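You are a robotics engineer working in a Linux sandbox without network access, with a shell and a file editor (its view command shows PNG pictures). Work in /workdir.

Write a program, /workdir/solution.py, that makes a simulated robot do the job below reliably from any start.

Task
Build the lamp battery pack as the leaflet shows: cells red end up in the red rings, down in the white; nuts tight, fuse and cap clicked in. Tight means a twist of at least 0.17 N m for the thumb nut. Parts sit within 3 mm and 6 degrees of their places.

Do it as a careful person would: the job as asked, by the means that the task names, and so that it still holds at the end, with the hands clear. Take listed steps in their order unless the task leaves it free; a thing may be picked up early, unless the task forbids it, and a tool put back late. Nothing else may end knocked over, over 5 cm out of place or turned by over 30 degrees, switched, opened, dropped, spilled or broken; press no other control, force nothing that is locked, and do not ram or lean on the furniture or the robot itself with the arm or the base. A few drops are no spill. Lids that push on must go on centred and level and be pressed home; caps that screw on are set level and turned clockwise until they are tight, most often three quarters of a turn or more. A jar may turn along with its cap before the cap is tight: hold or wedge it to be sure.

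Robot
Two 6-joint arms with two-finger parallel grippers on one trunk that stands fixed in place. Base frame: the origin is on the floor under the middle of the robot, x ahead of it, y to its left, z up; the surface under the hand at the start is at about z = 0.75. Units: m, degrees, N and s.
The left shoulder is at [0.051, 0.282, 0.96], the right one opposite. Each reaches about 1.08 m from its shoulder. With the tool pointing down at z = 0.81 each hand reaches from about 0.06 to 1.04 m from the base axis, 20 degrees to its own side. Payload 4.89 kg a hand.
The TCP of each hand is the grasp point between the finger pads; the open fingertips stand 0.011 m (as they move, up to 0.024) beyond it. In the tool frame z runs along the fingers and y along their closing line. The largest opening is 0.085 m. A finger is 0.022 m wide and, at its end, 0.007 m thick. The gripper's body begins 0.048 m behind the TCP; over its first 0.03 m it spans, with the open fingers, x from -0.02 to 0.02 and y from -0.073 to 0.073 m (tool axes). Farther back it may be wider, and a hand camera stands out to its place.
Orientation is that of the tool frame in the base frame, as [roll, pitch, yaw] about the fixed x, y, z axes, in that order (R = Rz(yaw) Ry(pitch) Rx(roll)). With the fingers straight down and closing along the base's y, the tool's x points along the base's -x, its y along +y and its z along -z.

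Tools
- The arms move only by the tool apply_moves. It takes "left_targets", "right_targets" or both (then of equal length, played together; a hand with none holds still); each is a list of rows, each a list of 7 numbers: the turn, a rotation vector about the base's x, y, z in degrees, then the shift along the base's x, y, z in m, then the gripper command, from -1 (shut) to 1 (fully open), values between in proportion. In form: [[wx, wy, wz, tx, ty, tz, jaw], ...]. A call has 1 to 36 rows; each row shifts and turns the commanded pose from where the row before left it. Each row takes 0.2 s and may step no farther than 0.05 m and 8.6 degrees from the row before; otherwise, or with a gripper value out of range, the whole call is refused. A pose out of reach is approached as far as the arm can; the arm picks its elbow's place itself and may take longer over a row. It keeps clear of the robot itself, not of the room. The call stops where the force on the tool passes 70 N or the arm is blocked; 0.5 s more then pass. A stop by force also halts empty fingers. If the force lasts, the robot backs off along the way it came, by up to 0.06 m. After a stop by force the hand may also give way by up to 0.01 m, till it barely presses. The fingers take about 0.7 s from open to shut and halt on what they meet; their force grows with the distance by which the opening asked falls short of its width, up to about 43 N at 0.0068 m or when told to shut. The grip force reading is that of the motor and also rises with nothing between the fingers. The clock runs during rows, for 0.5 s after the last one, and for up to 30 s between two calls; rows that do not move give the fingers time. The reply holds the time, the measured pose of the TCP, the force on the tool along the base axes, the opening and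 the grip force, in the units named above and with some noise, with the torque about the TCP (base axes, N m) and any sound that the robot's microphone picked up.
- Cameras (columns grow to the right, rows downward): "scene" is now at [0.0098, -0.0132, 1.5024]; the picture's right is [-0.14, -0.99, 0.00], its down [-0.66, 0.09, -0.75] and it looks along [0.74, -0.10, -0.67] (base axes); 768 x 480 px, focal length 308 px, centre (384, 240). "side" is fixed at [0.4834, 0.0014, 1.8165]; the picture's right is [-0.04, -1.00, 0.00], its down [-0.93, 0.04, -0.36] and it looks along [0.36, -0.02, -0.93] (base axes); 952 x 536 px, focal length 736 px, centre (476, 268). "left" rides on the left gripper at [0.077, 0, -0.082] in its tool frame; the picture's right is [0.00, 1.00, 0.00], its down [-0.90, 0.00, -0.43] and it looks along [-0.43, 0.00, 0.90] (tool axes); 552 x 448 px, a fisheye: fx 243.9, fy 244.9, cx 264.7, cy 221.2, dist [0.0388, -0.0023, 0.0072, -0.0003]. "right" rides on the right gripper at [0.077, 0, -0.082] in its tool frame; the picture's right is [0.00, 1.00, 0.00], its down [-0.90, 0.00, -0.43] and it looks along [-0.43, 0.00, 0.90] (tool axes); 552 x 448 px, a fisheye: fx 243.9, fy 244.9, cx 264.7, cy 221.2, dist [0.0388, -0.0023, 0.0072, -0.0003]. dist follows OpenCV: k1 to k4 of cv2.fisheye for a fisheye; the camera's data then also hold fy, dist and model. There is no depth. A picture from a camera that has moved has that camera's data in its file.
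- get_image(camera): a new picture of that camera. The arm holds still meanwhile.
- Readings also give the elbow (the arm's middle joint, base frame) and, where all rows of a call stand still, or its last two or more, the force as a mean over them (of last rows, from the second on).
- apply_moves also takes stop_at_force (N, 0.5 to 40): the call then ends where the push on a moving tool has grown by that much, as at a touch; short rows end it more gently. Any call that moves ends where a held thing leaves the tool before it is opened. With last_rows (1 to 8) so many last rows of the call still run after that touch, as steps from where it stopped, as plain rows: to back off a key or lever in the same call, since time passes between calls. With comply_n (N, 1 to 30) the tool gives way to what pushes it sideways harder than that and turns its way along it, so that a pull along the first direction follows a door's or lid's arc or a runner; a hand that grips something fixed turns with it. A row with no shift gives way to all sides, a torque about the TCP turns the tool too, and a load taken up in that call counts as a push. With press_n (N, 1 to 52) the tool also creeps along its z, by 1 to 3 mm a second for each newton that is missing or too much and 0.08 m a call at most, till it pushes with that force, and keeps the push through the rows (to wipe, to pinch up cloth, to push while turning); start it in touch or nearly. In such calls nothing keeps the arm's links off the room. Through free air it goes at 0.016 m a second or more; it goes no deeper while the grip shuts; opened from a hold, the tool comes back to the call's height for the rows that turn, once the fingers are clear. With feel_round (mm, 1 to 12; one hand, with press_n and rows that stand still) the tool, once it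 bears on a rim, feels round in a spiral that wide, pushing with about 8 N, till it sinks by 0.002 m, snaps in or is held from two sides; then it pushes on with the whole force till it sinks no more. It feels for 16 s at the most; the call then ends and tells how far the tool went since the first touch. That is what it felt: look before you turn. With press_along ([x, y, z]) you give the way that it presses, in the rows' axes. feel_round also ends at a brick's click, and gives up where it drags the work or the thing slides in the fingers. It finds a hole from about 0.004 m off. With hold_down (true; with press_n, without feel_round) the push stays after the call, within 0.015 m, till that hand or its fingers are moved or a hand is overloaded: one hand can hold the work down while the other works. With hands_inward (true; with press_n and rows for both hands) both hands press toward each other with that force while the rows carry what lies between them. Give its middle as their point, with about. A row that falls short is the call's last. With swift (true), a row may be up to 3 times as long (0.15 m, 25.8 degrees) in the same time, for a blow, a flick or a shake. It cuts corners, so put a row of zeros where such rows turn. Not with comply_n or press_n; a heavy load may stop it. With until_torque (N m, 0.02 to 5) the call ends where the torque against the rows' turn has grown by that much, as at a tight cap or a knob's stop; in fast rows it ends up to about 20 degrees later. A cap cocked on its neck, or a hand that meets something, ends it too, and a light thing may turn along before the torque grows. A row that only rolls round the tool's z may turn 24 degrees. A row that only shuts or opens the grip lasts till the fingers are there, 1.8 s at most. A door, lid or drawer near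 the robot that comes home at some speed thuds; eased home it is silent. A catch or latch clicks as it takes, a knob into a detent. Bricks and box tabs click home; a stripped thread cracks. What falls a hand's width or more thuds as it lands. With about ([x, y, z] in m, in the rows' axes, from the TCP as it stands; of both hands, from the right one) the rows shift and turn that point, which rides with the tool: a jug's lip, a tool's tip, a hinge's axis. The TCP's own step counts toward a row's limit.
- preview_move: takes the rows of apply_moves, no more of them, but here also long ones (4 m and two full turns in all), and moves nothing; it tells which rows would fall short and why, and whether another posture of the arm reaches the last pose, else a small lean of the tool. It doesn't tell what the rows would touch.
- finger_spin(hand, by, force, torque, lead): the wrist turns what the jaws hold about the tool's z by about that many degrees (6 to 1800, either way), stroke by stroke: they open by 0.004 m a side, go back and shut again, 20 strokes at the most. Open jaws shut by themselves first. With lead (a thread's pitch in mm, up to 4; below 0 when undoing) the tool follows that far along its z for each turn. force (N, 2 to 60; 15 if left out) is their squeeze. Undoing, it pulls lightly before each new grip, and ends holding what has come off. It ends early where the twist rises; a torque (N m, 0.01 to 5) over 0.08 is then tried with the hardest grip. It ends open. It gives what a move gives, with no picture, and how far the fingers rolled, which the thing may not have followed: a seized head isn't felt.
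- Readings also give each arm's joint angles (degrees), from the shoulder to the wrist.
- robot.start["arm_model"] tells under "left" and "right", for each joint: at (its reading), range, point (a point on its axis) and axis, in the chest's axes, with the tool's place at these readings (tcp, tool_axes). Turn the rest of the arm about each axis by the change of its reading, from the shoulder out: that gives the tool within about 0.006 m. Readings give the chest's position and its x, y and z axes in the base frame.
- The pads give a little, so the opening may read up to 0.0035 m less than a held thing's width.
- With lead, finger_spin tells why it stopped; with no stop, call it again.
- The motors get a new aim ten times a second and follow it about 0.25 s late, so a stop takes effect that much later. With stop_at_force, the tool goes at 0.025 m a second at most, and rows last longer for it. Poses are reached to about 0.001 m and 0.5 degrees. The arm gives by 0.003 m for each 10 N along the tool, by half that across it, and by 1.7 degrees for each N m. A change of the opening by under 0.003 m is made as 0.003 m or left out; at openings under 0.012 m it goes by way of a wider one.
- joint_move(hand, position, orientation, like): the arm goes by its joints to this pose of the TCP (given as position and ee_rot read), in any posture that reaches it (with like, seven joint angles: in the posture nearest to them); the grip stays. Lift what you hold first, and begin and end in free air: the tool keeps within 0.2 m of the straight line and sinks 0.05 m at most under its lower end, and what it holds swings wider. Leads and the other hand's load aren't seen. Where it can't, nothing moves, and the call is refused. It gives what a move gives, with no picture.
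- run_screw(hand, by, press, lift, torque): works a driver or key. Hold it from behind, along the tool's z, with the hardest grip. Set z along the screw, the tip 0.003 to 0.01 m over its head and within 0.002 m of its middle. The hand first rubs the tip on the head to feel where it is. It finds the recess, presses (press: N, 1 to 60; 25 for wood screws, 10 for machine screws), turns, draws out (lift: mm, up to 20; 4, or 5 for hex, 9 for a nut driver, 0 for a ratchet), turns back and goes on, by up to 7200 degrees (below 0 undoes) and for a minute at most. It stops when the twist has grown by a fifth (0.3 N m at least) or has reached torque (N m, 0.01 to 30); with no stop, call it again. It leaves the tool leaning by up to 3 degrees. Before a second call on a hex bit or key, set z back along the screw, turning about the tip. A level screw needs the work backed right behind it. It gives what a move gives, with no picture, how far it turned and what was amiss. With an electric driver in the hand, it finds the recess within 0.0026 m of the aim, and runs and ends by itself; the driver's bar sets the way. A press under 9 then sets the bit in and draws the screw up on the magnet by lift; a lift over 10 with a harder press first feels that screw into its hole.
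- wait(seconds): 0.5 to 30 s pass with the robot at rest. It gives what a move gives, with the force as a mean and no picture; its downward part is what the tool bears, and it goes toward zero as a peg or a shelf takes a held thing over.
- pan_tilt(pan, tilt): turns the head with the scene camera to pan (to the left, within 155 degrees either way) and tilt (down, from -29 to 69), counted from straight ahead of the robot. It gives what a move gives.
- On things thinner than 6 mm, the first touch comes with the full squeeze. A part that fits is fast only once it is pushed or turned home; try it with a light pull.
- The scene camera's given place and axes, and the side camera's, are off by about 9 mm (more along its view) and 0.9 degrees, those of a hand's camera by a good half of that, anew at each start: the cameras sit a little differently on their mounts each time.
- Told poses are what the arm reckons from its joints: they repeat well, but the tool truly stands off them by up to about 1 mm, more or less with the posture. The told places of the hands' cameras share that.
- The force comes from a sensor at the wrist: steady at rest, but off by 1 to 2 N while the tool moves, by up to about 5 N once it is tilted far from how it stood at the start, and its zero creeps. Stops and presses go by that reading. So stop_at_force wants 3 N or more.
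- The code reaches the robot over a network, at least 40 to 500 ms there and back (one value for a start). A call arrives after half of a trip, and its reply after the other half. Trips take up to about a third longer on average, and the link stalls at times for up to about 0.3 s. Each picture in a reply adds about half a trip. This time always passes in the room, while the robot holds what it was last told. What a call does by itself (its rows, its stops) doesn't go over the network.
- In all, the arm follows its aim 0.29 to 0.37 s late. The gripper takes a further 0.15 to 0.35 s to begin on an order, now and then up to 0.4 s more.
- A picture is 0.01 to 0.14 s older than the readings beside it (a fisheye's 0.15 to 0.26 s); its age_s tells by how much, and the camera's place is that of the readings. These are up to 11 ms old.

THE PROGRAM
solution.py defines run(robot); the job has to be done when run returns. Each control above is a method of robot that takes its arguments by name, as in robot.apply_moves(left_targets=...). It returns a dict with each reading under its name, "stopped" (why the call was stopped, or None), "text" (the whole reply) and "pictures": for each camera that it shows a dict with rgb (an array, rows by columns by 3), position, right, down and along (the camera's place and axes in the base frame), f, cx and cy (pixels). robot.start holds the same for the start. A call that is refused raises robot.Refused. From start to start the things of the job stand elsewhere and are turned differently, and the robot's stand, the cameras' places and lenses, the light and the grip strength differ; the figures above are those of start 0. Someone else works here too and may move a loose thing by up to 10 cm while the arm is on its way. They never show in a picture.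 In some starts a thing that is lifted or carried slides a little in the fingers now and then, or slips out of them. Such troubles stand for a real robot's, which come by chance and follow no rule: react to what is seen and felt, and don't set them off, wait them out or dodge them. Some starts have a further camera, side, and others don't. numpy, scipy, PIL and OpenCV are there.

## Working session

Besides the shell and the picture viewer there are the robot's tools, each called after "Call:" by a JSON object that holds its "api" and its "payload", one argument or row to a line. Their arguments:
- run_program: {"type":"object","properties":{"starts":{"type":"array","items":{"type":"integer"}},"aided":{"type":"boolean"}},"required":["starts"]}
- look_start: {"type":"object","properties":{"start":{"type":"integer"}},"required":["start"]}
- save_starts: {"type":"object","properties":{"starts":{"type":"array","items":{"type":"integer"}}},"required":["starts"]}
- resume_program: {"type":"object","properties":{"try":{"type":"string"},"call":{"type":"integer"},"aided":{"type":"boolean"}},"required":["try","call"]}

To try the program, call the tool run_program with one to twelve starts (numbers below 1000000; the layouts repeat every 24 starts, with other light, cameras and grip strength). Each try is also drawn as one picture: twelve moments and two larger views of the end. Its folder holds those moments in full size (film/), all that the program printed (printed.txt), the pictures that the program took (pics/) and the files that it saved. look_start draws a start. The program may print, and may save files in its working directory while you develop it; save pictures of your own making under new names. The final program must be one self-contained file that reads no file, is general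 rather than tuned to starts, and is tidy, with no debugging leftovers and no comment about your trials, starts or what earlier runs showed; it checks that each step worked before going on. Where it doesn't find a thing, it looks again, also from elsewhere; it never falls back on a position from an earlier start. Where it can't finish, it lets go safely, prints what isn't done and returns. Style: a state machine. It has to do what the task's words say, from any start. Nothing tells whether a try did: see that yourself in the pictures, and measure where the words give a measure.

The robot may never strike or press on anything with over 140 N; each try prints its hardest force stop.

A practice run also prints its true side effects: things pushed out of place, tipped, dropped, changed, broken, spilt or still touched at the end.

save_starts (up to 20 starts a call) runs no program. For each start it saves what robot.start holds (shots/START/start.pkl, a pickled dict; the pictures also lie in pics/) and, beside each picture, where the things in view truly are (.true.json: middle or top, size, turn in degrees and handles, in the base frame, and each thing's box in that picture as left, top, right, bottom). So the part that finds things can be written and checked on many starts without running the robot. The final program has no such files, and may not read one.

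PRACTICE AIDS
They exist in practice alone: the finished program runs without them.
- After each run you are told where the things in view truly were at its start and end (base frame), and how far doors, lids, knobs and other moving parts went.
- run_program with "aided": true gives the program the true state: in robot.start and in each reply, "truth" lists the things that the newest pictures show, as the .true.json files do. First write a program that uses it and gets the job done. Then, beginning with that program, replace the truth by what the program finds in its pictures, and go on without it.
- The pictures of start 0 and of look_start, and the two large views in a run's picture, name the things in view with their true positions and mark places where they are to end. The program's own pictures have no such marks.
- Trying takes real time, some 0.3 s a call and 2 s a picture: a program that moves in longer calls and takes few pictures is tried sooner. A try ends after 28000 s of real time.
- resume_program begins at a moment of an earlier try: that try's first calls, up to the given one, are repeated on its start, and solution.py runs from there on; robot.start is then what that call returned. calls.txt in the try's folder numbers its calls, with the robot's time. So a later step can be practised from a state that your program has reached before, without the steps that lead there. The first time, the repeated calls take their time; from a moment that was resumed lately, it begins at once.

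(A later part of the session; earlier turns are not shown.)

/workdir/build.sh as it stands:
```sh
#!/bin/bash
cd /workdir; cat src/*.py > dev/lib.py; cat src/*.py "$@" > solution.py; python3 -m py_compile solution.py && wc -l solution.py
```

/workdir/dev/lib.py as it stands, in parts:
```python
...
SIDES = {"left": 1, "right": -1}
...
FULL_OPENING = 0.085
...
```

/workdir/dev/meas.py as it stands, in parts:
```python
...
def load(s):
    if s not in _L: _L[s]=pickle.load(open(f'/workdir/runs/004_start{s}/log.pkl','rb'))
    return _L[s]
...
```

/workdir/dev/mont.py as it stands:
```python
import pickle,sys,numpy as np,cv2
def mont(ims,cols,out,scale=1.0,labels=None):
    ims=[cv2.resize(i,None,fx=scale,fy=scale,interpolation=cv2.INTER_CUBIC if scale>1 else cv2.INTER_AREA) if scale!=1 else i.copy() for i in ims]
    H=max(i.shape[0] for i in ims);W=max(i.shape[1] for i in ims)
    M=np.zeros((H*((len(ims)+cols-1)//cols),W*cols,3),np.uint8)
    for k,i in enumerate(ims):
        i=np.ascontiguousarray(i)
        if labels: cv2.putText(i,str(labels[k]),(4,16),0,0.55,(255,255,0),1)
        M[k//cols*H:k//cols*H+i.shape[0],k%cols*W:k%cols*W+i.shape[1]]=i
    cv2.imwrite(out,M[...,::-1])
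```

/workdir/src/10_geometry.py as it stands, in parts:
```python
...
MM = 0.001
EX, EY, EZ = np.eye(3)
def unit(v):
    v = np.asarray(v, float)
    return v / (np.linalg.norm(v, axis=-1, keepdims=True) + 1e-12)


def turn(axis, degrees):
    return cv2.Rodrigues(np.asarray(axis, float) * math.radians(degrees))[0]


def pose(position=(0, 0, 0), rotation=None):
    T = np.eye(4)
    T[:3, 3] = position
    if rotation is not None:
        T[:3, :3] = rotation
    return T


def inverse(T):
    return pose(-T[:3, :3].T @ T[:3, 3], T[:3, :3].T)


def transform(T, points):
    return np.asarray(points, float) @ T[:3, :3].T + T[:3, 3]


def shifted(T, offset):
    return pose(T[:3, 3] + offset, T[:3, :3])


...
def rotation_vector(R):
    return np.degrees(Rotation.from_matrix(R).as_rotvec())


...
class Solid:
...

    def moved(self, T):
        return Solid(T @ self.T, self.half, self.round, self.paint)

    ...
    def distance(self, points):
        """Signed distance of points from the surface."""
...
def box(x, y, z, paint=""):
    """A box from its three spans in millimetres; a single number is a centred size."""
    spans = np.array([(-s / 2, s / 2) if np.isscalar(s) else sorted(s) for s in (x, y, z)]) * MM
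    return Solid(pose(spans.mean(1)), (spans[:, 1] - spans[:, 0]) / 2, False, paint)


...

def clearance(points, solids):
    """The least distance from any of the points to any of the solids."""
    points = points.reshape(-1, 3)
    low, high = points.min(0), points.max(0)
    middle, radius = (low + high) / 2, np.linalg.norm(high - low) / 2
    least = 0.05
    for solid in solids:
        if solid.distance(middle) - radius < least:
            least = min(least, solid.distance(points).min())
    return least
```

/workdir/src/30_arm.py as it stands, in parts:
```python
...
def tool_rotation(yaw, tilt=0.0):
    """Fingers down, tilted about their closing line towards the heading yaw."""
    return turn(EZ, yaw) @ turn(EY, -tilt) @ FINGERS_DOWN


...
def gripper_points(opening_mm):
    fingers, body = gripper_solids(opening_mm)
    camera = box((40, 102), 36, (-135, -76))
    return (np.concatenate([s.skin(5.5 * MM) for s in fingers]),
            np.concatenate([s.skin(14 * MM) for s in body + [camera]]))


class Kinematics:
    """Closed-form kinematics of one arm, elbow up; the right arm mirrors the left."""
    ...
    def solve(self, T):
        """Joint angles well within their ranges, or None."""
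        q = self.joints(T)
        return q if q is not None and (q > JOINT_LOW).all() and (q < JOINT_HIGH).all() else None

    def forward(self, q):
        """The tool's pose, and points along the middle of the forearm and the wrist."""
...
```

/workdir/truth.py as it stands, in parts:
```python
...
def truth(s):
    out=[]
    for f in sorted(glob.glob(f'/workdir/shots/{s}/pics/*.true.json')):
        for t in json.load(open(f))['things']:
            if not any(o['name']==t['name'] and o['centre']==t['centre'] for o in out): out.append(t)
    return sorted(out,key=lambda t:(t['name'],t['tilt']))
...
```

```bash
cd /workdir && for s in 0 1 2; do echo "== $s"; grep -v '^  stopped' runs/008_start$s/printed.txt | sed -e 's/\["stopped in row \([0-9]*\).*/STOP\1/' -e 's/ \[\]$//' | cut -c1-170 | head -52; done
```

```text
== 0
at right [0.9014, -0.1863, 0.8138] [89.9 -0.2  0.2] F [0.28, 0.03, 0.31] M [0.03, 0.04, 0.0] w 0.0404 0.1
grip right [0.9014, -0.1863, 0.8139] [89.9 -0.2  0.2] F [0.19, 0.01, 0.61] M [0.01, 0.04, 0.0] w 0.0184 35.8
lift right [0.9015, -0.1861, 0.9297] [89.9 -0.2  0.2] F [0.2, 0.0, -0.9] M [0.02, 0.02, 0.0] w 0.0184 35.7
offset 0
down right [0.8193, -0.024, 0.8387] [90.  -0.  -0.2] F [0.2, -0.2, -0.5] M [-0.03, 0.0, -0.02] w 0.0184 35.6 STOP5
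   TRUE battery [0.819, -0.024, 0.819] 45.0 0 [0.787, 0.852]
offset 0.001
down right [0.8191, -0.0243, 0.8202] [90.   0.1  0.2] F [-0.1, -0.2, 1.3] M [0.01, -0.01, 0.02] w 0.0184 35.8 STOP10
   TRUE battery [0.819, -0.024, 0.801] 45.0 0 [0.768, 0.833]
offset 0.002
down right [0.8188, -0.0253, 0.8198] [90.   0.1  0.1] F [0.7, 0.1, 0.7] M [0.03, 0.05, 0.01] w 0.0184 35.6 STOP10
   TRUE battery [0.819, -0.025, 0.801] 45.0 0 [0.768, 0.833]
offset 0.003
down right [0.8191, -0.0269, 0.8398] [90.   0.2  0. ] F [0.1, 0.5, 1.4] M [-0.08, 0.0, 0.02] w 0.0184 35.6 STOP5
   TRUE battery [0.819, -0.027, 0.821] 45.0 0 [0.788, 0.853]
offset 0.004
down right [0.8195, -0.0278, 0.8399] [90.   0.1  0.1] F [0.3, -0.2, 1.3] M [0.03, 0.02, 0.0] w 0.0184 35.9 STOP5
   TRUE battery [0.82, -0.027, 0.821] 45.0 0 [0.788, 0.853]
down right [0.8192, -0.0263, 0.8397] [90.  -0.  -0.2] F [0.1, 0.3, 1.3] M [-0.04, -0.02, 0.0] w 0.0184 35.8 STOP5
press10 right [0.8196, -0.0257, 0.8196] [90.   0.2 -0. ] F [-0.93, 0.02, 5.46] M [-0.01, 0.01, 0.01] w 0.0184 35.4 ['the right tool went since the first touch: [0.0002, 0
   TRUE battery [0.819, -0.025, 0.801] 45.0 0 [0.768, 0.833]
zero right [0.8196, -0.0257, 0.8196] [90.   0.2 -0. ] F [0.25, 0.05, 0.76] M [-0.02, 0.02, 0.01] w 0.0184 36.0
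press20 right [0.8197, -0.0256, 0.8196] [90.   0.3 -0.1] F [-3.77, -1.81, 16.3] M [-0.1, 0.21, 0.01] w 0.0184 35.4
zero right [0.8198, -0.0255, 0.8196] [90.   0.3 -0.1] F [-4.18, -1.97, 19.89] M [-0.07, 0.25, 0.01] w 0.0184 36.0
   TRUE battery [0.82, -0.025, 0.8] 45.0 0 [0.768, 0.833]
at right [0.8706, 0.08, 0.8152] [40.1 24.7 -0.3] F [0.22, 1.67, -1.31] M [-0.17, 0.01, -0.04] w 0.04 0.1
grip right [0.8706, 0.08, 0.8153] [40.1 24.7 -0.3] F [0.06, 1.86, -1.03] M [-0.14, -0.06, -0.04] w 0.0184 38.0
lift right [0.8707, 0.08, 0.9309] [40.1 24.6 -0.3] F [0.1, 1.3, -2.8] M [-0.05, -0.08, -0.03] w 0.0184 37.5
down right [0.8609, -0.0234, 0.841] [89.8 25.  -0.2] F [-0.6, 0.0, -1.2] M [0.1, -0.1, -0.04] w 0.0184 37.7 STOP4
   TRUE battery [0.862, -0.05, 0.797] -1.0 90 [0.784, 0.81]
== 1
at right [0.7504, -0.2305, 0.8023] [90.1  0.2 -0.2] F [-0.04, -0.08, 0.33] M [0.0, -0.04, 0.01] w 0.04 0.0
grip right [0.7504, -0.2305, 0.8023] [90.1  0.1 -0.2] F [-0.13, -0.07, 0.39] M [0.0, -0.01, 0.01] w 0.014 35.8
lift right [0.7506, -0.2306, 0.9303] [90.1  0.2 -0.2] F [-0.1, -0.1, -0.6] M [0.01, -0.01, -0.01] w 0.014 36.2
plate offset 0.003
down right [0.8442, -0.0106, 0.8974] [90.1 -0.   0.1] F [-0.1, -0.1, 1.4] M [0.05, 0.01, 0.01] w 0.014 36.2 STOP3
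   TRUE contact [0.844, -0.01, 0.875] -90.0 0 [0.867, 0.882]
plate offset 0.002
down right [0.8418, -0.0104, 0.8969] [89.6 -0.1  0.1] F [-0.6, -0.1, 0.1] M [0.04, 0.02, -0.05] w 0.014 35.7 STOP4
   TRUE contact [0.841, -0.01, 0.874] -90.0 1 [0.866, 0.882]
plate offset 0.001
down right [0.8413, -0.0107, 0.8827] [90.1 -0.2  0.1] F [-0.4, -0.2, 0.2] M [-0.04, -0.02, 0.0] w 0.014 36.7
   TRUE contact [0.841, -0.01, 0.86] -90.0 1 [0.852, 0.868]
plate offset 0
down right [0.8398, -0.0111, 0.8827] [90.1 -0.1  0.1] F [-0.8, -0.4, 0.0] M [0.04, -0.1, 0.01] w 0.014 35.9
   TRUE contact [0.839, -0.011, 0.86] -90.0 1 [0.852, 0.868]
down right [0.84, -0.0111, 0.8825] [90.  -0.2  0.1] F [-0.1, -0.2, -0.5] M [0.03, -0.03, -0.01] w 0.014 35.8 STOP3
   TRUE contact [0.839, -0.011, 0.852] -90.0 7 [0.835, 0.869]
UNREACHABLE right [ 0.9171 -0.2626  0.95  ] [-16.  15.   0.]
UNREACHABLE right [ 0.9371 -0.2626  0.9221] [-16.  15.   0.]
UNREACHABLE right [ 0.9371 -0.2626  0.8721] [-16.  15.   0.]
at right [0.8381, -0.0115, 1.0015] [89.7  0.4 -0.3] F [-0.4, -0.6, -0.5] M [0.08, -0.07, -0.01] w 0.03 0.0
grip right [0.8381, -0.0116, 1.0014] [89.7  0.4 -0.3] F [-0.3, -0.34, -0.56] M [0.05, -0.03, 0.0] w 0.004 0.1
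lift right [0.838, -0.0116, 1.0014] [89.7  0.4 -0.3] F [-0.2, -0.5, -0.5] M [0.06, -0.03, -0.01] w 0.004 0.2
   TRUE pack [0.937, -0.262, 0.81] 74.0 0 [0.762, 0.858]
cover right [0.8359, -0.0128, 1.0105] [89.7  0.4 -0.8] F [-0.7, -0.2, -0.4] M [0.02, -0.11, -0.02] w 0.004 0.1
cover offset 0.004
down right [0.8439, -0.01, 0.9272] [-0.1 15.   0.1] F [0.0, -0.1, 0.4] M [0.02, 0.0, 0.01] w 0.004 0.0
down right [0.8438, -0.0101, 0.8669] [-0.1 15.   0.1] F [-0.3, -0.6, 0.2] M [0.08, -0.03, 0.02] w 0.004 0.0
   TRUE pack [0.937, -0.262, 0.81] 74.0 0 [0.762, 0.858]
cover offset 0.002
down right [0.842, -0.0108, 0.9274] [-0.1 15.   0.1] F [0.0, -0.2, 0.1] M [0.03, 0.0, 0.01] w 0.004 0.1
down right [0.8418, -0.0107, 0.8675] [-0.1 15.   0.1] F [-0.5, 0.3, -0.1] M [-0.04, -0.08, -0.02] w 0.004 0.0
   TRUE pack [0.937, -0.262, 0.81] 74.0 0 [0.762, 0.858]
cover offset 0.001
down right [0.8415, -0.0107, 0.9274] [ 0.4 15.   0.1] F [-0.3, -0.2, 0.3] M [0.03, -0.04, 0.01] w 0.004 0.1
down right [0.8417, -0.0103, 0.8675] [ 0.4 15.   0.1] F [-0.3, 0.0, -0.3] M [-0.01, -0.05, 0.01] w 0.004 0.0
   TRUE pack [0.937, -0.262, 0.81] 74.0 0 [0.762, 0.858]
cover offset 0
down right [0.8403, -0.0108, 0.9274] [-0.1 15.   0.1] F [-0.2, 0.1, -0.5] M [-0.02, -0.04, 0.0] w 0.004 0.1
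down right [0.8402, -0.0109, 0.8678] [-0.1 15.   0.1] F [0.0, -0.4, 0.5] M [0.05, 0.01, 0.0] w 0.004 0.0
   TRUE pack [0.937, -0.262, 0.81] 74.0 0 [0.762, 0.858]
   TRUE pack [0.937, -0.262, 0.81] 74.0 0 [0.762, 0.858]
at right [0.8348, -0.4105, 0.7855] [90.  -0.2  0.1] F [-0.14, -0.25, -0.15] M [0.05, -0.02, 0.0] w 0.0495 0.1
grip right [0.8348, -0.4106, 0.786] [90.   0.3 -0. ] F [0.22, -0.09, 0.52] M [0.0, -0.08, 0.0] w 0.0235 41.6
lift right [0.835, -0.4104, 0.9299] [90.   0.3  0.2] F [0.3, 0.0, -1.4] M [0.0, 0.05, 0.0] w 0.0235 41.8
down right [0.8408, -0.0713, 0.8842] [90.  -0.1  0.1] F [-1.0, -0.1, 1.1] M [0.03, -0.07, 0.01] w 0.0235 41.3 STOP6
   TRUE thumb [0.84, -0.071, 0.866] 158.0 0 [0.86, 0.873]
spin right [0.8405, -0.071, 0.8822] [-90.   -0.1  -0.2] F [0.0, -0.15, -0.27] M [0.02, -0.02, 0.01] w 0.0355 0.1 ['fingers rolled: 720.0', 'strokes: 5']
   TRUE thumb [0.84, -0.071, 0.864] 159.0 0 [0.858, 0.871]
spin right [0.8404, -0.0711, 0.881] [-90.4  -1.    0.3] F [-0.61, -0.14, -0.59] M [-0.02, 0.01, 0.0] w 0.0355 0.1 ['fingers rolled: 720.0', 'strokes: 5']
   TRUE thumb [0.84, -0.07, 0.862] 159.0 0 [0.856, 0.869]
spin right [0.8402, -0.0711, 0.8806] [-90.1  -0.7   0. ] F [-0.48, -0.23, -0.08] M [0.0, -0.07, -0.01] w 0.0352 0.0 ['fingers rolled: 720.0', 'strokes: 5']
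== 2
at left [0.7502, 0.2398, 0.8255] [ 0.2 -0.  -0.1] F [0.11, -0.27, 0.08] M [0.03, 0.03, 0.0] w 0.02 0.0
grip left [0.7503, 0.2398, 0.8249] [ 0.2 -0.1 -0.2] F [-0.02, -0.14, 0.16] M [-0.04, 0.0, -0.01] w 0.0016 27.9
lift left [0.7502, 0.2401, 0.9308] [ 0.2 -0.1 -0.1] F [0.2, 0.5, -0.9] M [-0.08, 0.06, -0.01] w 0.0016 28.2
   TRUE circuit [0.75, 0.24, 0.9] -90.0 0 [0.872, 0.928]
pcb offset 0.003
down left [0.8407, 0.1216, 0.8497] [-0.3  0.3 -0.1] F [0.2, 0.6, 1.1] M [0.0, 0.04, 0.0] w 0.0016 28.3 STOP3
   TRUE circuit [0.841, 0.122, 0.819] -90.0 0 [0.791, 0.847]
pcb offset 0.002
down left [0.8403, 0.1205, 0.8503] [ 0.2 -0.  -0.2] F [0.0, 0.5, 0.2] M [-0.01, 0.01, 0.0] w 0.0016 28.2 STOP3
   TRUE circuit [0.84, 0.121, 0.82] -90.0 0 [0.792, 0.848]
pcb offset 0.001
down left [0.8403, 0.1194, 0.8509] [-0.3  0.  -0.2] F [-0.3, 0.4, 0.5] M [-0.01, -0.02, 0.01] w 0.0016 27.7 STOP3
   TRUE circuit [0.84, 0.12, 0.82] -90.0 0 [0.792, 0.848]
pcb offset 0
down left [0.8405, 0.1194, 0.8509] [ 0.2 -0.1  0.3] F [-0.5, 0.7, 0.8] M [-0.05, -0.02, 0.0] w 0.0016 27.8 STOP2
   TRUE circuit [0.84, 0.12, 0.82] -90.0 0 [0.792, 0.848]
press15 left [0.8407, 0.1191, 0.8507] [ 0.1  0.4 -0.4] F [-3.25, 1.94, 12.79] M [-0.28, -0.03, -0.05] w 0.0016 28.6
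press30 left [0.8409, 0.1189, 0.8506] [ 0.   0.8 -0.9] F [-7.88, 4.07, 27.29] M [-0.56, -0.02, -0.09] w 0.0016 28.0
   TRUE circuit [0.841, 0.119, 0.82] -90.0 1 [0.792, 0.848]
   TRUE circuit [0.834, 0.118, 0.804] -90.0 47 [0.767, 0.84]
at left [0.7506, 0.3992, 0.8002] [-0.  -0.   0.1] F [-0.22, -0.15, 0.44] M [0.0, -0.07, 0.02] w 0.04 0.1
grip left [0.7506, 0.3992, 0.8004] [-0.  -0.   0.1] F [-0.34, -0.24, 0.66] M [0.03, -0.07, 0.02] w 0.0221 35.0
lift left [0.7502, 0.399, 0.9296] [-0.  -0.   0.1] F [-0.2, 0.3, -0.7] M [-0.05, -0.01, -0.01] w 0.0221 34.4
   TRUE socket [0.75, 0.4, 0.906] -90.0 0 [0.897, 0.915]
down left [0.7509, 0.3989, 0.8062] [ 0.   0.2 -0.3] F [0.4, 0.5, 1.1] M [0.04, 0.03, 0.01] w 0.0221 35.4 STOP6
at left [0.6974, 0.0439, 0.7842] [-23.1  -0.   -0. ] F [-1.06, 0.88, 3.49] M [-0.08, 0.02, 0.02] w 0.0403 0.0
grip left [0.6975, 0.0434, 0.786] [-23.2   0.1  -0. ] F [-1.73, 0.43, 5.87] M [-0.01, 0.01, 0.01] w 0.0192 30.8
lift left [0.6976, 0.0436, 0.9303] [-23.1  -0.   -0. ] F [-0.2, 0.2, -0.5] M [-0.05, -0.01, -0.02] w 0.0192 30.8
   TRUE plug [0.696, 0.045, 0.909] 53.0 90 [0.906, 0.912]
```

```bash
cd /workdir && python3 - <<'EOF'
import sys,pickle; sys.path.insert(0,'dev')
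from mont import *
ims=[];lab=[]
for s,idx in ((0,[0,2,3,4]),(2,[0,2,3,6]),(1,[0,2,3,6])):
    L=[l for l in pickle.load(open(f'runs/008_start{s}/log.pkl','rb'))]
    for i in idx: ims.append(L[i]['pic']['rgb']); lab.append(f"{s} {i} {L[i]['tag']}")
mont(ims,4,'pics/a.png',0.9,lab)
EOF
```

```text
(no output)
```

View /workdir/pics/a.png

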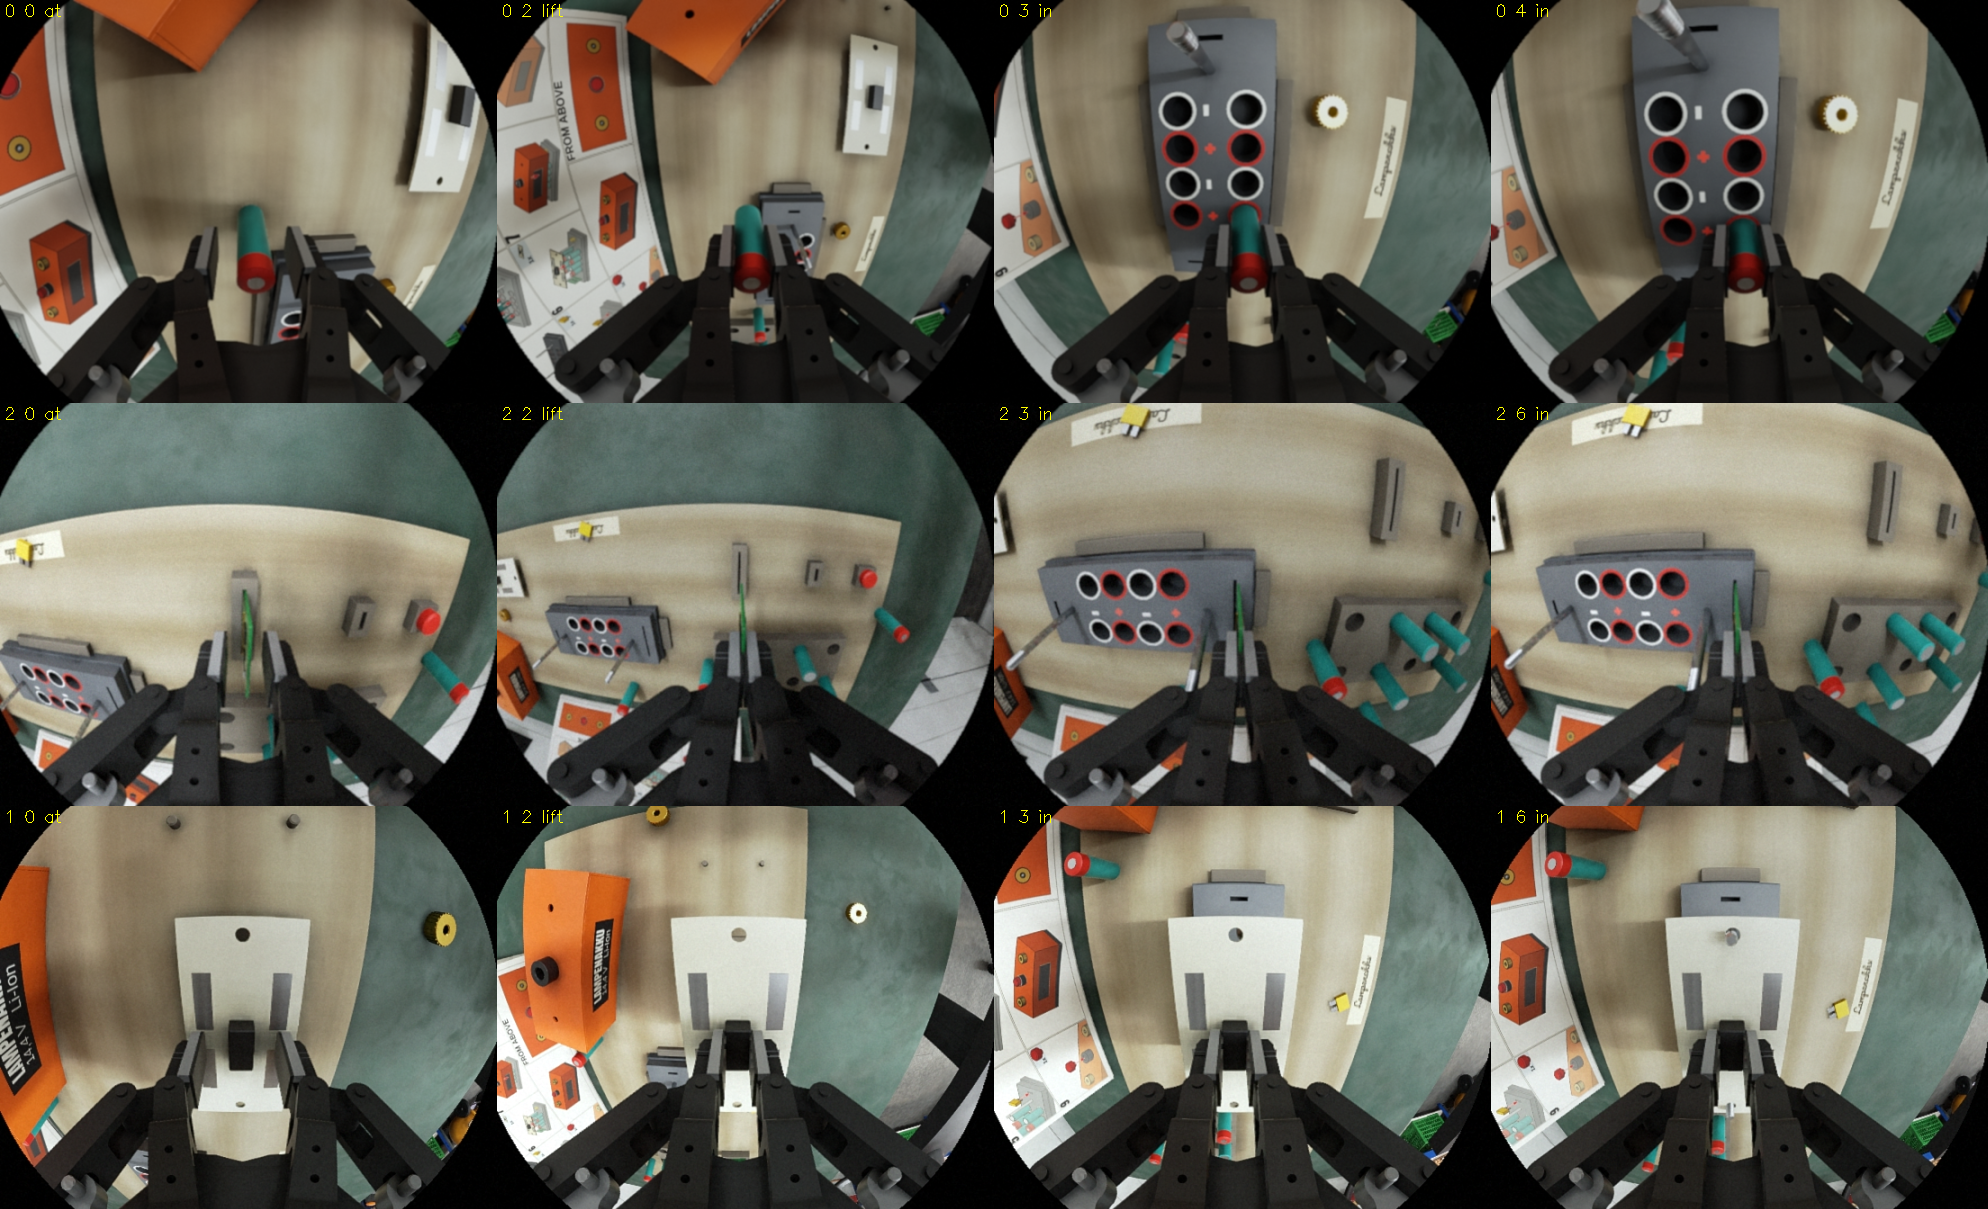

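```bash
cd /workdir
cat > src/40_camera.py <<'EOF'
# --------------------------------------------------------------------------- pictures


class Lens:
    """A hand camera's fisheye."""

    def __init__(self, picture):
        self.focal = np.array([picture["f"], picture["fy"]])
        self.centre = np.array([picture["cx"], picture["cy"]])
        self.series = np.r_[list(picture["dist"])[::-1], 1.0]
        self.size = np.array(picture["rgb"].shape[1::-1])

    def project(self, v):
        off = np.hypot(v[..., 0], v[..., 1]) + 1e-12
        angle = np.minimum(np.arctan2(off, v[..., 2]), 1.5)
        return v[..., :2] * (angle * np.polyval(self.series, angle * angle) / off)[..., None] * self.focal + self.centre

    def rays(self, pixels):
        flat = (pixels - self.centre) / self.focal
        radius = np.linalg.norm(flat, axis=-1, keepdims=True) + 1e-12
        table = np.linspace(0, 1.5, 300)
        angle = np.interp(radius, table * np.polyval(self.series, table * table), table)
        return np.concatenate([flat / radius * np.sin(angle), np.cos(angle)], -1)


def sample(image, pixels):
    """The image's values at these pixels, interpolated."""
    flat = pixels.reshape(-1, 2).astype(np.float32)
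    grid = np.resize(flat, (len(flat) // 1000 + 1, 1000, 2))
    values = cv2.remap(image, grid, None, cv2.INTER_LINEAR)
    return values.reshape(-1, *image.shape[2:])[:len(flat)].reshape(*pixels.shape[:-1], *image.shape[2:])
EOF
cat > src/50_hand.py <<'EOF'
# --------------------------------------------------------------------------- moving

FINGER_MARGIN, BODY_MARGIN, ARM_MARGIN = 0.4 * MM, 3 * MM, 70 * MM
ROW_SHIFT, ROW_TURN, ROWS_PER_CALL = 0.04, 8.0, 36


class Setback(Exception):
    """A step did not go as planned."""


class Link:
    """The robot and its newest readings."""

    def __init__(self, robot):
        self.robot = robot
        self.readings = robot.start

    def call(self, control, **arguments):
        try:
            reply = getattr(self.robot, control)(**arguments)
        except self.robot.Refused as refusal:
            raise Setback(f"{control} was refused: {refusal}") from None
        if "left_position" in reply:
            self.readings = reply
        return reply


def between(A, B, shift=ROW_SHIFT):
    """Poses along the straight way from A (left out) to B."""
    spin = rotation_vector(B[:3, :3] @ A[:3, :3].T)
    way, angle = B[:3, 3] - A[:3, 3], np.linalg.norm(spin)
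    count = max(1, math.ceil(max(np.linalg.norm(way) / shift, angle / ROW_TURN)))
    return [pose(A[:3, 3] + way * t, turn(unit(spin), angle * t) @ A[:3, :3]) for t in np.arange(1, count + 1) / count]


class Hand:
    """One arm with its gripper and camera. Poses are in the jig's frame."""

    def __init__(self, link, side):
        self.link, self.side, self.sign = link, side, SIDES[side]
        self.kinematics = Kinematics(side, link.readings["chest position"])
        self.jig = pose()       # the jig's frame in the base frame, as this arm reckons it
        self.mount = pose()     # the camera's true frame in its told frame
        self.asked = min(self.opening, FULL_OPENING)
        self.load = None        # the part that is held
        self.grip = None        # its pose in the tool's frame

    def reading(self, name):
        return self.link.readings[f"{self.side}_{name}"]

    @property
    def opening(self):
        return self.reading("gripper_width")

    @property
    def told(self):
        return pose(self.reading("position"), Rotation.from_euler("xyz", self.reading("ee_rot"), True).as_matrix())

    @property
    def T(self):
        return inverse(self.jig) @ self.told

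    @property
    def shoulder(self):
        return transform(inverse(self.jig), self.kinematics.base * self.kinematics.mirror)

    def joints(self, T):
        return self.kinematics.solve(self.jig @ T)

    def homeward(self, point):
        """The level direction from a point towards this arm's shoulder."""
        return unit((self.shoulder - point) * (1, 1, 0))

    def room(self, T, opening, solids, load=None):
        """How much room beyond the margins the arm has at a pose; below zero where it has none."""
        q = self.joints(T)
        if q is None:
            return -1.0
        fingers, body = gripper_points(round(opening / MM))
        spine = transform(inverse(self.jig), self.kinematics.forward(q)[1])
        tests = [(transform(T, fingers), FINGER_MARGIN), (transform(T, body), BODY_MARGIN), (spine, ARM_MARGIN)]
        if load is not None:
            tests.append((transform(T, load), 0))
        least = 1.0
        for points, margin in tests:
            least = min(least, clearance(points, solids, margin + 0.03) - margin)
            if least < 0:
                break
        return least

    def follow(self, poses, rest=0, **options):
        """Goes through the poses, a row each, and rests for some rows; returns the last reply."""
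        jaw = 2 * self.asked / FULL_OPENING - 1
        told = [self.told] + [self.jig @ T for T in poses]
        rows = [[*rotation_vector(B[:3, :3] @ A[:3, :3].T), *(B[:3, 3] - A[:3, 3]), jaw] for A, B in zip(told, told[1:])]
        rows = np.array(rows + [[0] * 6 + [jaw]] * rest, float).tolist()
        for first in range(0, len(rows), ROWS_PER_CALL):
            reply = self.link.call("apply_moves", **{f"{self.side}_targets": rows[first:first + ROWS_PER_CALL]}, **options)
            if reply["stopped"]:
                break
        return reply

    def set_opening(self, opening):
        self.asked = float(np.clip(opening, 0, FULL_OPENING))
        return self.follow([], rest=1)

    def slide(self, T, shift=0.015):
        """Goes straight to a pose through free air."""
        stopped = self.follow(between(self.T, T, shift), rest=1)["stopped"]
        if stopped:
            raise Setback(stopped)

    def sweep(self, A, B):
        """Poses from A (left out) to B along which all the joints turn evenly."""
        first, last = self.kinematics.joints(self.jig @ A), self.joints(B)
        if first is None or last is None:
            return None
        back, count = inverse(self.jig), math.ceil(np.abs(last - first).max() / ROW_TURN) + 1
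        poses = [A]
        for t in np.arange(1, count + 1) / count:
            poses += between(poses[-1], back @ self.kinematics.forward(first + (last - first) * t)[0])
        return poses[1:]

    def route(self, A, B, opening, solids, load=None):
        """The lowest free way between two poses: up, across and down. None if there is none."""
        floor = max(A[2, 3], B[2, 3])
        for height, slant in itertools.product(floor + np.array([0, 0.02, 0.045, 0.07, 0.1, 0.14]), (0, 0.5, 1.2)):
            ends = [shifted(T, (height - T[2, 3]) * (EZ + slant * self.homeward(T[:3, 3]))) for T in (A, B)]
            across = self.sweep(*ends)
            if across is None:
                continue
            up, down = between(A, ends[0], 0.02), between(ends[1], B, 0.02)
            spare = [min(10 * MM, self.room(T, opening, solids, load) - MM) for T in (A, B)]
            fine = [T for a, b in zip(ends[:1] + across, across) for T in between(a, b, 0.02)]
            if all(self.room(T, opening, solids, load) >= least
                   for leg, least in ((up, spare[0]), (down, spare[1]), (fine, min(spare))) for T in leg):
                return up + up[-1:] + across + across[-1:] + down
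        return None

    def travel(self, T, solids, opening=None):
        """Goes to a pose by a free way, opening or shutting empty fingers as it goes."""
        load = None if self.load is None else transform(self.grip, self.load.kind.skin)
        way = self.route(self.T, T, max(self.opening, opening or 0), solids, load)
        if way is None:
            raise Setback(f"no free way for the {self.side} hand")
        if opening is not None:
            self.asked = opening
        stopped = self.follow(way, rest=2)["stopped"]
        if stopped:
            raise Setback(stopped)

    def viewpoint(self, point, yaw, tilt, distance, solids):
        """A pose from which the camera sees a point, drawn towards the shoulder as far as need be."""
        R = tool_rotation(yaw, tilt)
        for back in np.arange(0, 0.2, 0.02):
            T = pose(point - distance * R[:, 2] + back * self.homeward(point), R)
            if self.joints(shifted(T, (EZ - self.homeward(point)) * 0.008)) is not None \
                    and self.room(T, FULL_OPENING, solids) > 0.012:
                return T
        return None
EOF
python3 - <<'EOF'
import re
s=open('/workdir/src/10_geometry.py').read()
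s=s[:s.index('def clearance')]+'''def clearance(points, solids, least=0.05):
    """The least distance from any of the points to any of the solids, up to a limit."""
    low, high = points.min(0), points.max(0)
    for solid in solids:
        if (np.maximum(solid.bounds[0] - high, low - solid.bounds[1]) < max(least, 0)).all():
            least = min(least, solid.distance(points).min())
    return least


'''
s=s.replace('''    def moved(self, T):
        return Solid''','''    @functools.cached_property
    def bounds(self):
        reach = np.abs(self.T[:3, :3]) @ self.half
        return self.T[:3, 3] - reach, self.T[:3, 3] + reach

    def moved(self, T):
        return Solid''')
open('/workdir/src/10_geometry.py','w').write(s)
for f in ('20_kit','30_arm','40_camera','50_hand'):
    t=open(f'/workdir/src/{f}.py').read().rstrip('\n')+'\n\n\n'; open(f'/workdir/src/{f}.py','w').write(t)
EOF
cat > dev/e4.py <<'EOF'
import pickle
def run(robot):
    link=Link(robot); hands={s:Hand(link,s) for s in SIDES}
    tr=robot.get_image(camera='side')['truth'] if 'side' in robot.start['pictures'] else robot.start['truth']
    y0=[t for t in robot.start['truth'] if t['name']=='contact plate'][0]['centre'][1]+0.22
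    log=[]
    def snap(h,tag):
        r=robot.get_image(camera=h.side)
        log.append(dict(cam=h.side,tag=tag,pic=r['pictures'][h.side],told=h.told,w=h.opening,truth=r.get('truth')))
    solids=[box((-400,600),1400,(-40,82))]
    for h in hands.values(): h.jig=pose((0.84,y0,0.788))
    park=lambda h: inverse(h.jig)@pose((0.4,0.5*h.sign,1.08),tool_rotation(0))
    hands['right'].travel(park(hands['right']),solids,FULL_OPENING)
    for h in hands.values():
        s=h.sign
        h.travel(inverse(h.jig)@pose((0.68,0.1*s,0.98),tool_rotation(0,10)),solids,FULL_OPENING); snap(h,'first')
        for yaw,tilt,d in [(0,0,0.16),(50,0,0.12),(110,0,0.12),(90,-30,0.14),(-45,25,0.14),(-80,0,0.12),(-150,0,0.12)]:
            T=h.viewpoint(np.zeros(3),yaw*s,tilt,d,solids)
            if T is None: print('none',h.side,yaw,tilt); continue
            h.travel(T,solids); snap(h,'cal')
        for x,y,yaw,tilt in [(-0.2,0.12,-40,0),(-0.2,0.4,40,0),(0.02,0.5,60,10),(0.2,0.4,10,30),(0.06,0.26,0,10),(0.2,0.12,-20,35)]:
            T=h.viewpoint(np.array([x,y*s,-0.026]),yaw*s,tilt,0.2,solids)
            if T is None: print('none',h.side,x,y); continue
            h.travel(T,solids); snap(h,'survey')
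        h.travel(park(h),solids)
    pickle.dump(dict(log=log,y0=y0,truth=tr),open('log.pkl','wb'))
EOF
./build.sh dev/e4.py && cat > dev/fake.py <<'EOF'
import pickle,numpy as np
from scipy.spatial.transform import Rotation as Ro
class Fake:
    """kinematic stand-in for quick checks"""
    class Refused(Exception): pass
    def __init__(s,n):
        import sys; sys.path.insert(0,'/workdir'); from truth import truth
        s.start=pickle.load(open(f'/workdir/shots/{n}/start.pkl','rb')); s.start['truth']=truth(n); s.r=dict(s.start); s.rows=0
    def get_image(s,camera): return s.start
    def apply_moves(s,**k):
        for h in('left','right'):
            for row in k.get(h+'_targets',[]):
                assert np.linalg.norm(row[:3])<=8.6 and np.linalg.norm(row[3:6])<=0.05
                s.r=dict(s.r); s.rows+=1
                s.r[h+'_position']=np.array(s.r[h+'_position'])+row[3:6]
                s.r[h+'_ee_rot']=(Ro.from_rotvec(row[:3],True)*Ro.from_euler('xyz',s.r[h+'_ee_rot'],True)).as_euler('xyz',True)
                s.r[h+'_gripper_width']=(row[6]+1)*0.0425
        s.r['stopped']=None
        return s.r
EOF
cd /tmp && python3 -c "
import sys,time; sys.path[:0]=['/workdir','/workdir/dev']
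import solution,fake
for n in (0,2,3,4):
    t=time.time(); f=fake.Fake(n); solution.run(f); print(n,f.rows,time.time()-t)"
```

```text
545 solution.py
0 579 1.8419077396392822
2 588 1.6990532875061035
3 580 1.2200779914855957
4 577 1.1090428829193115
```

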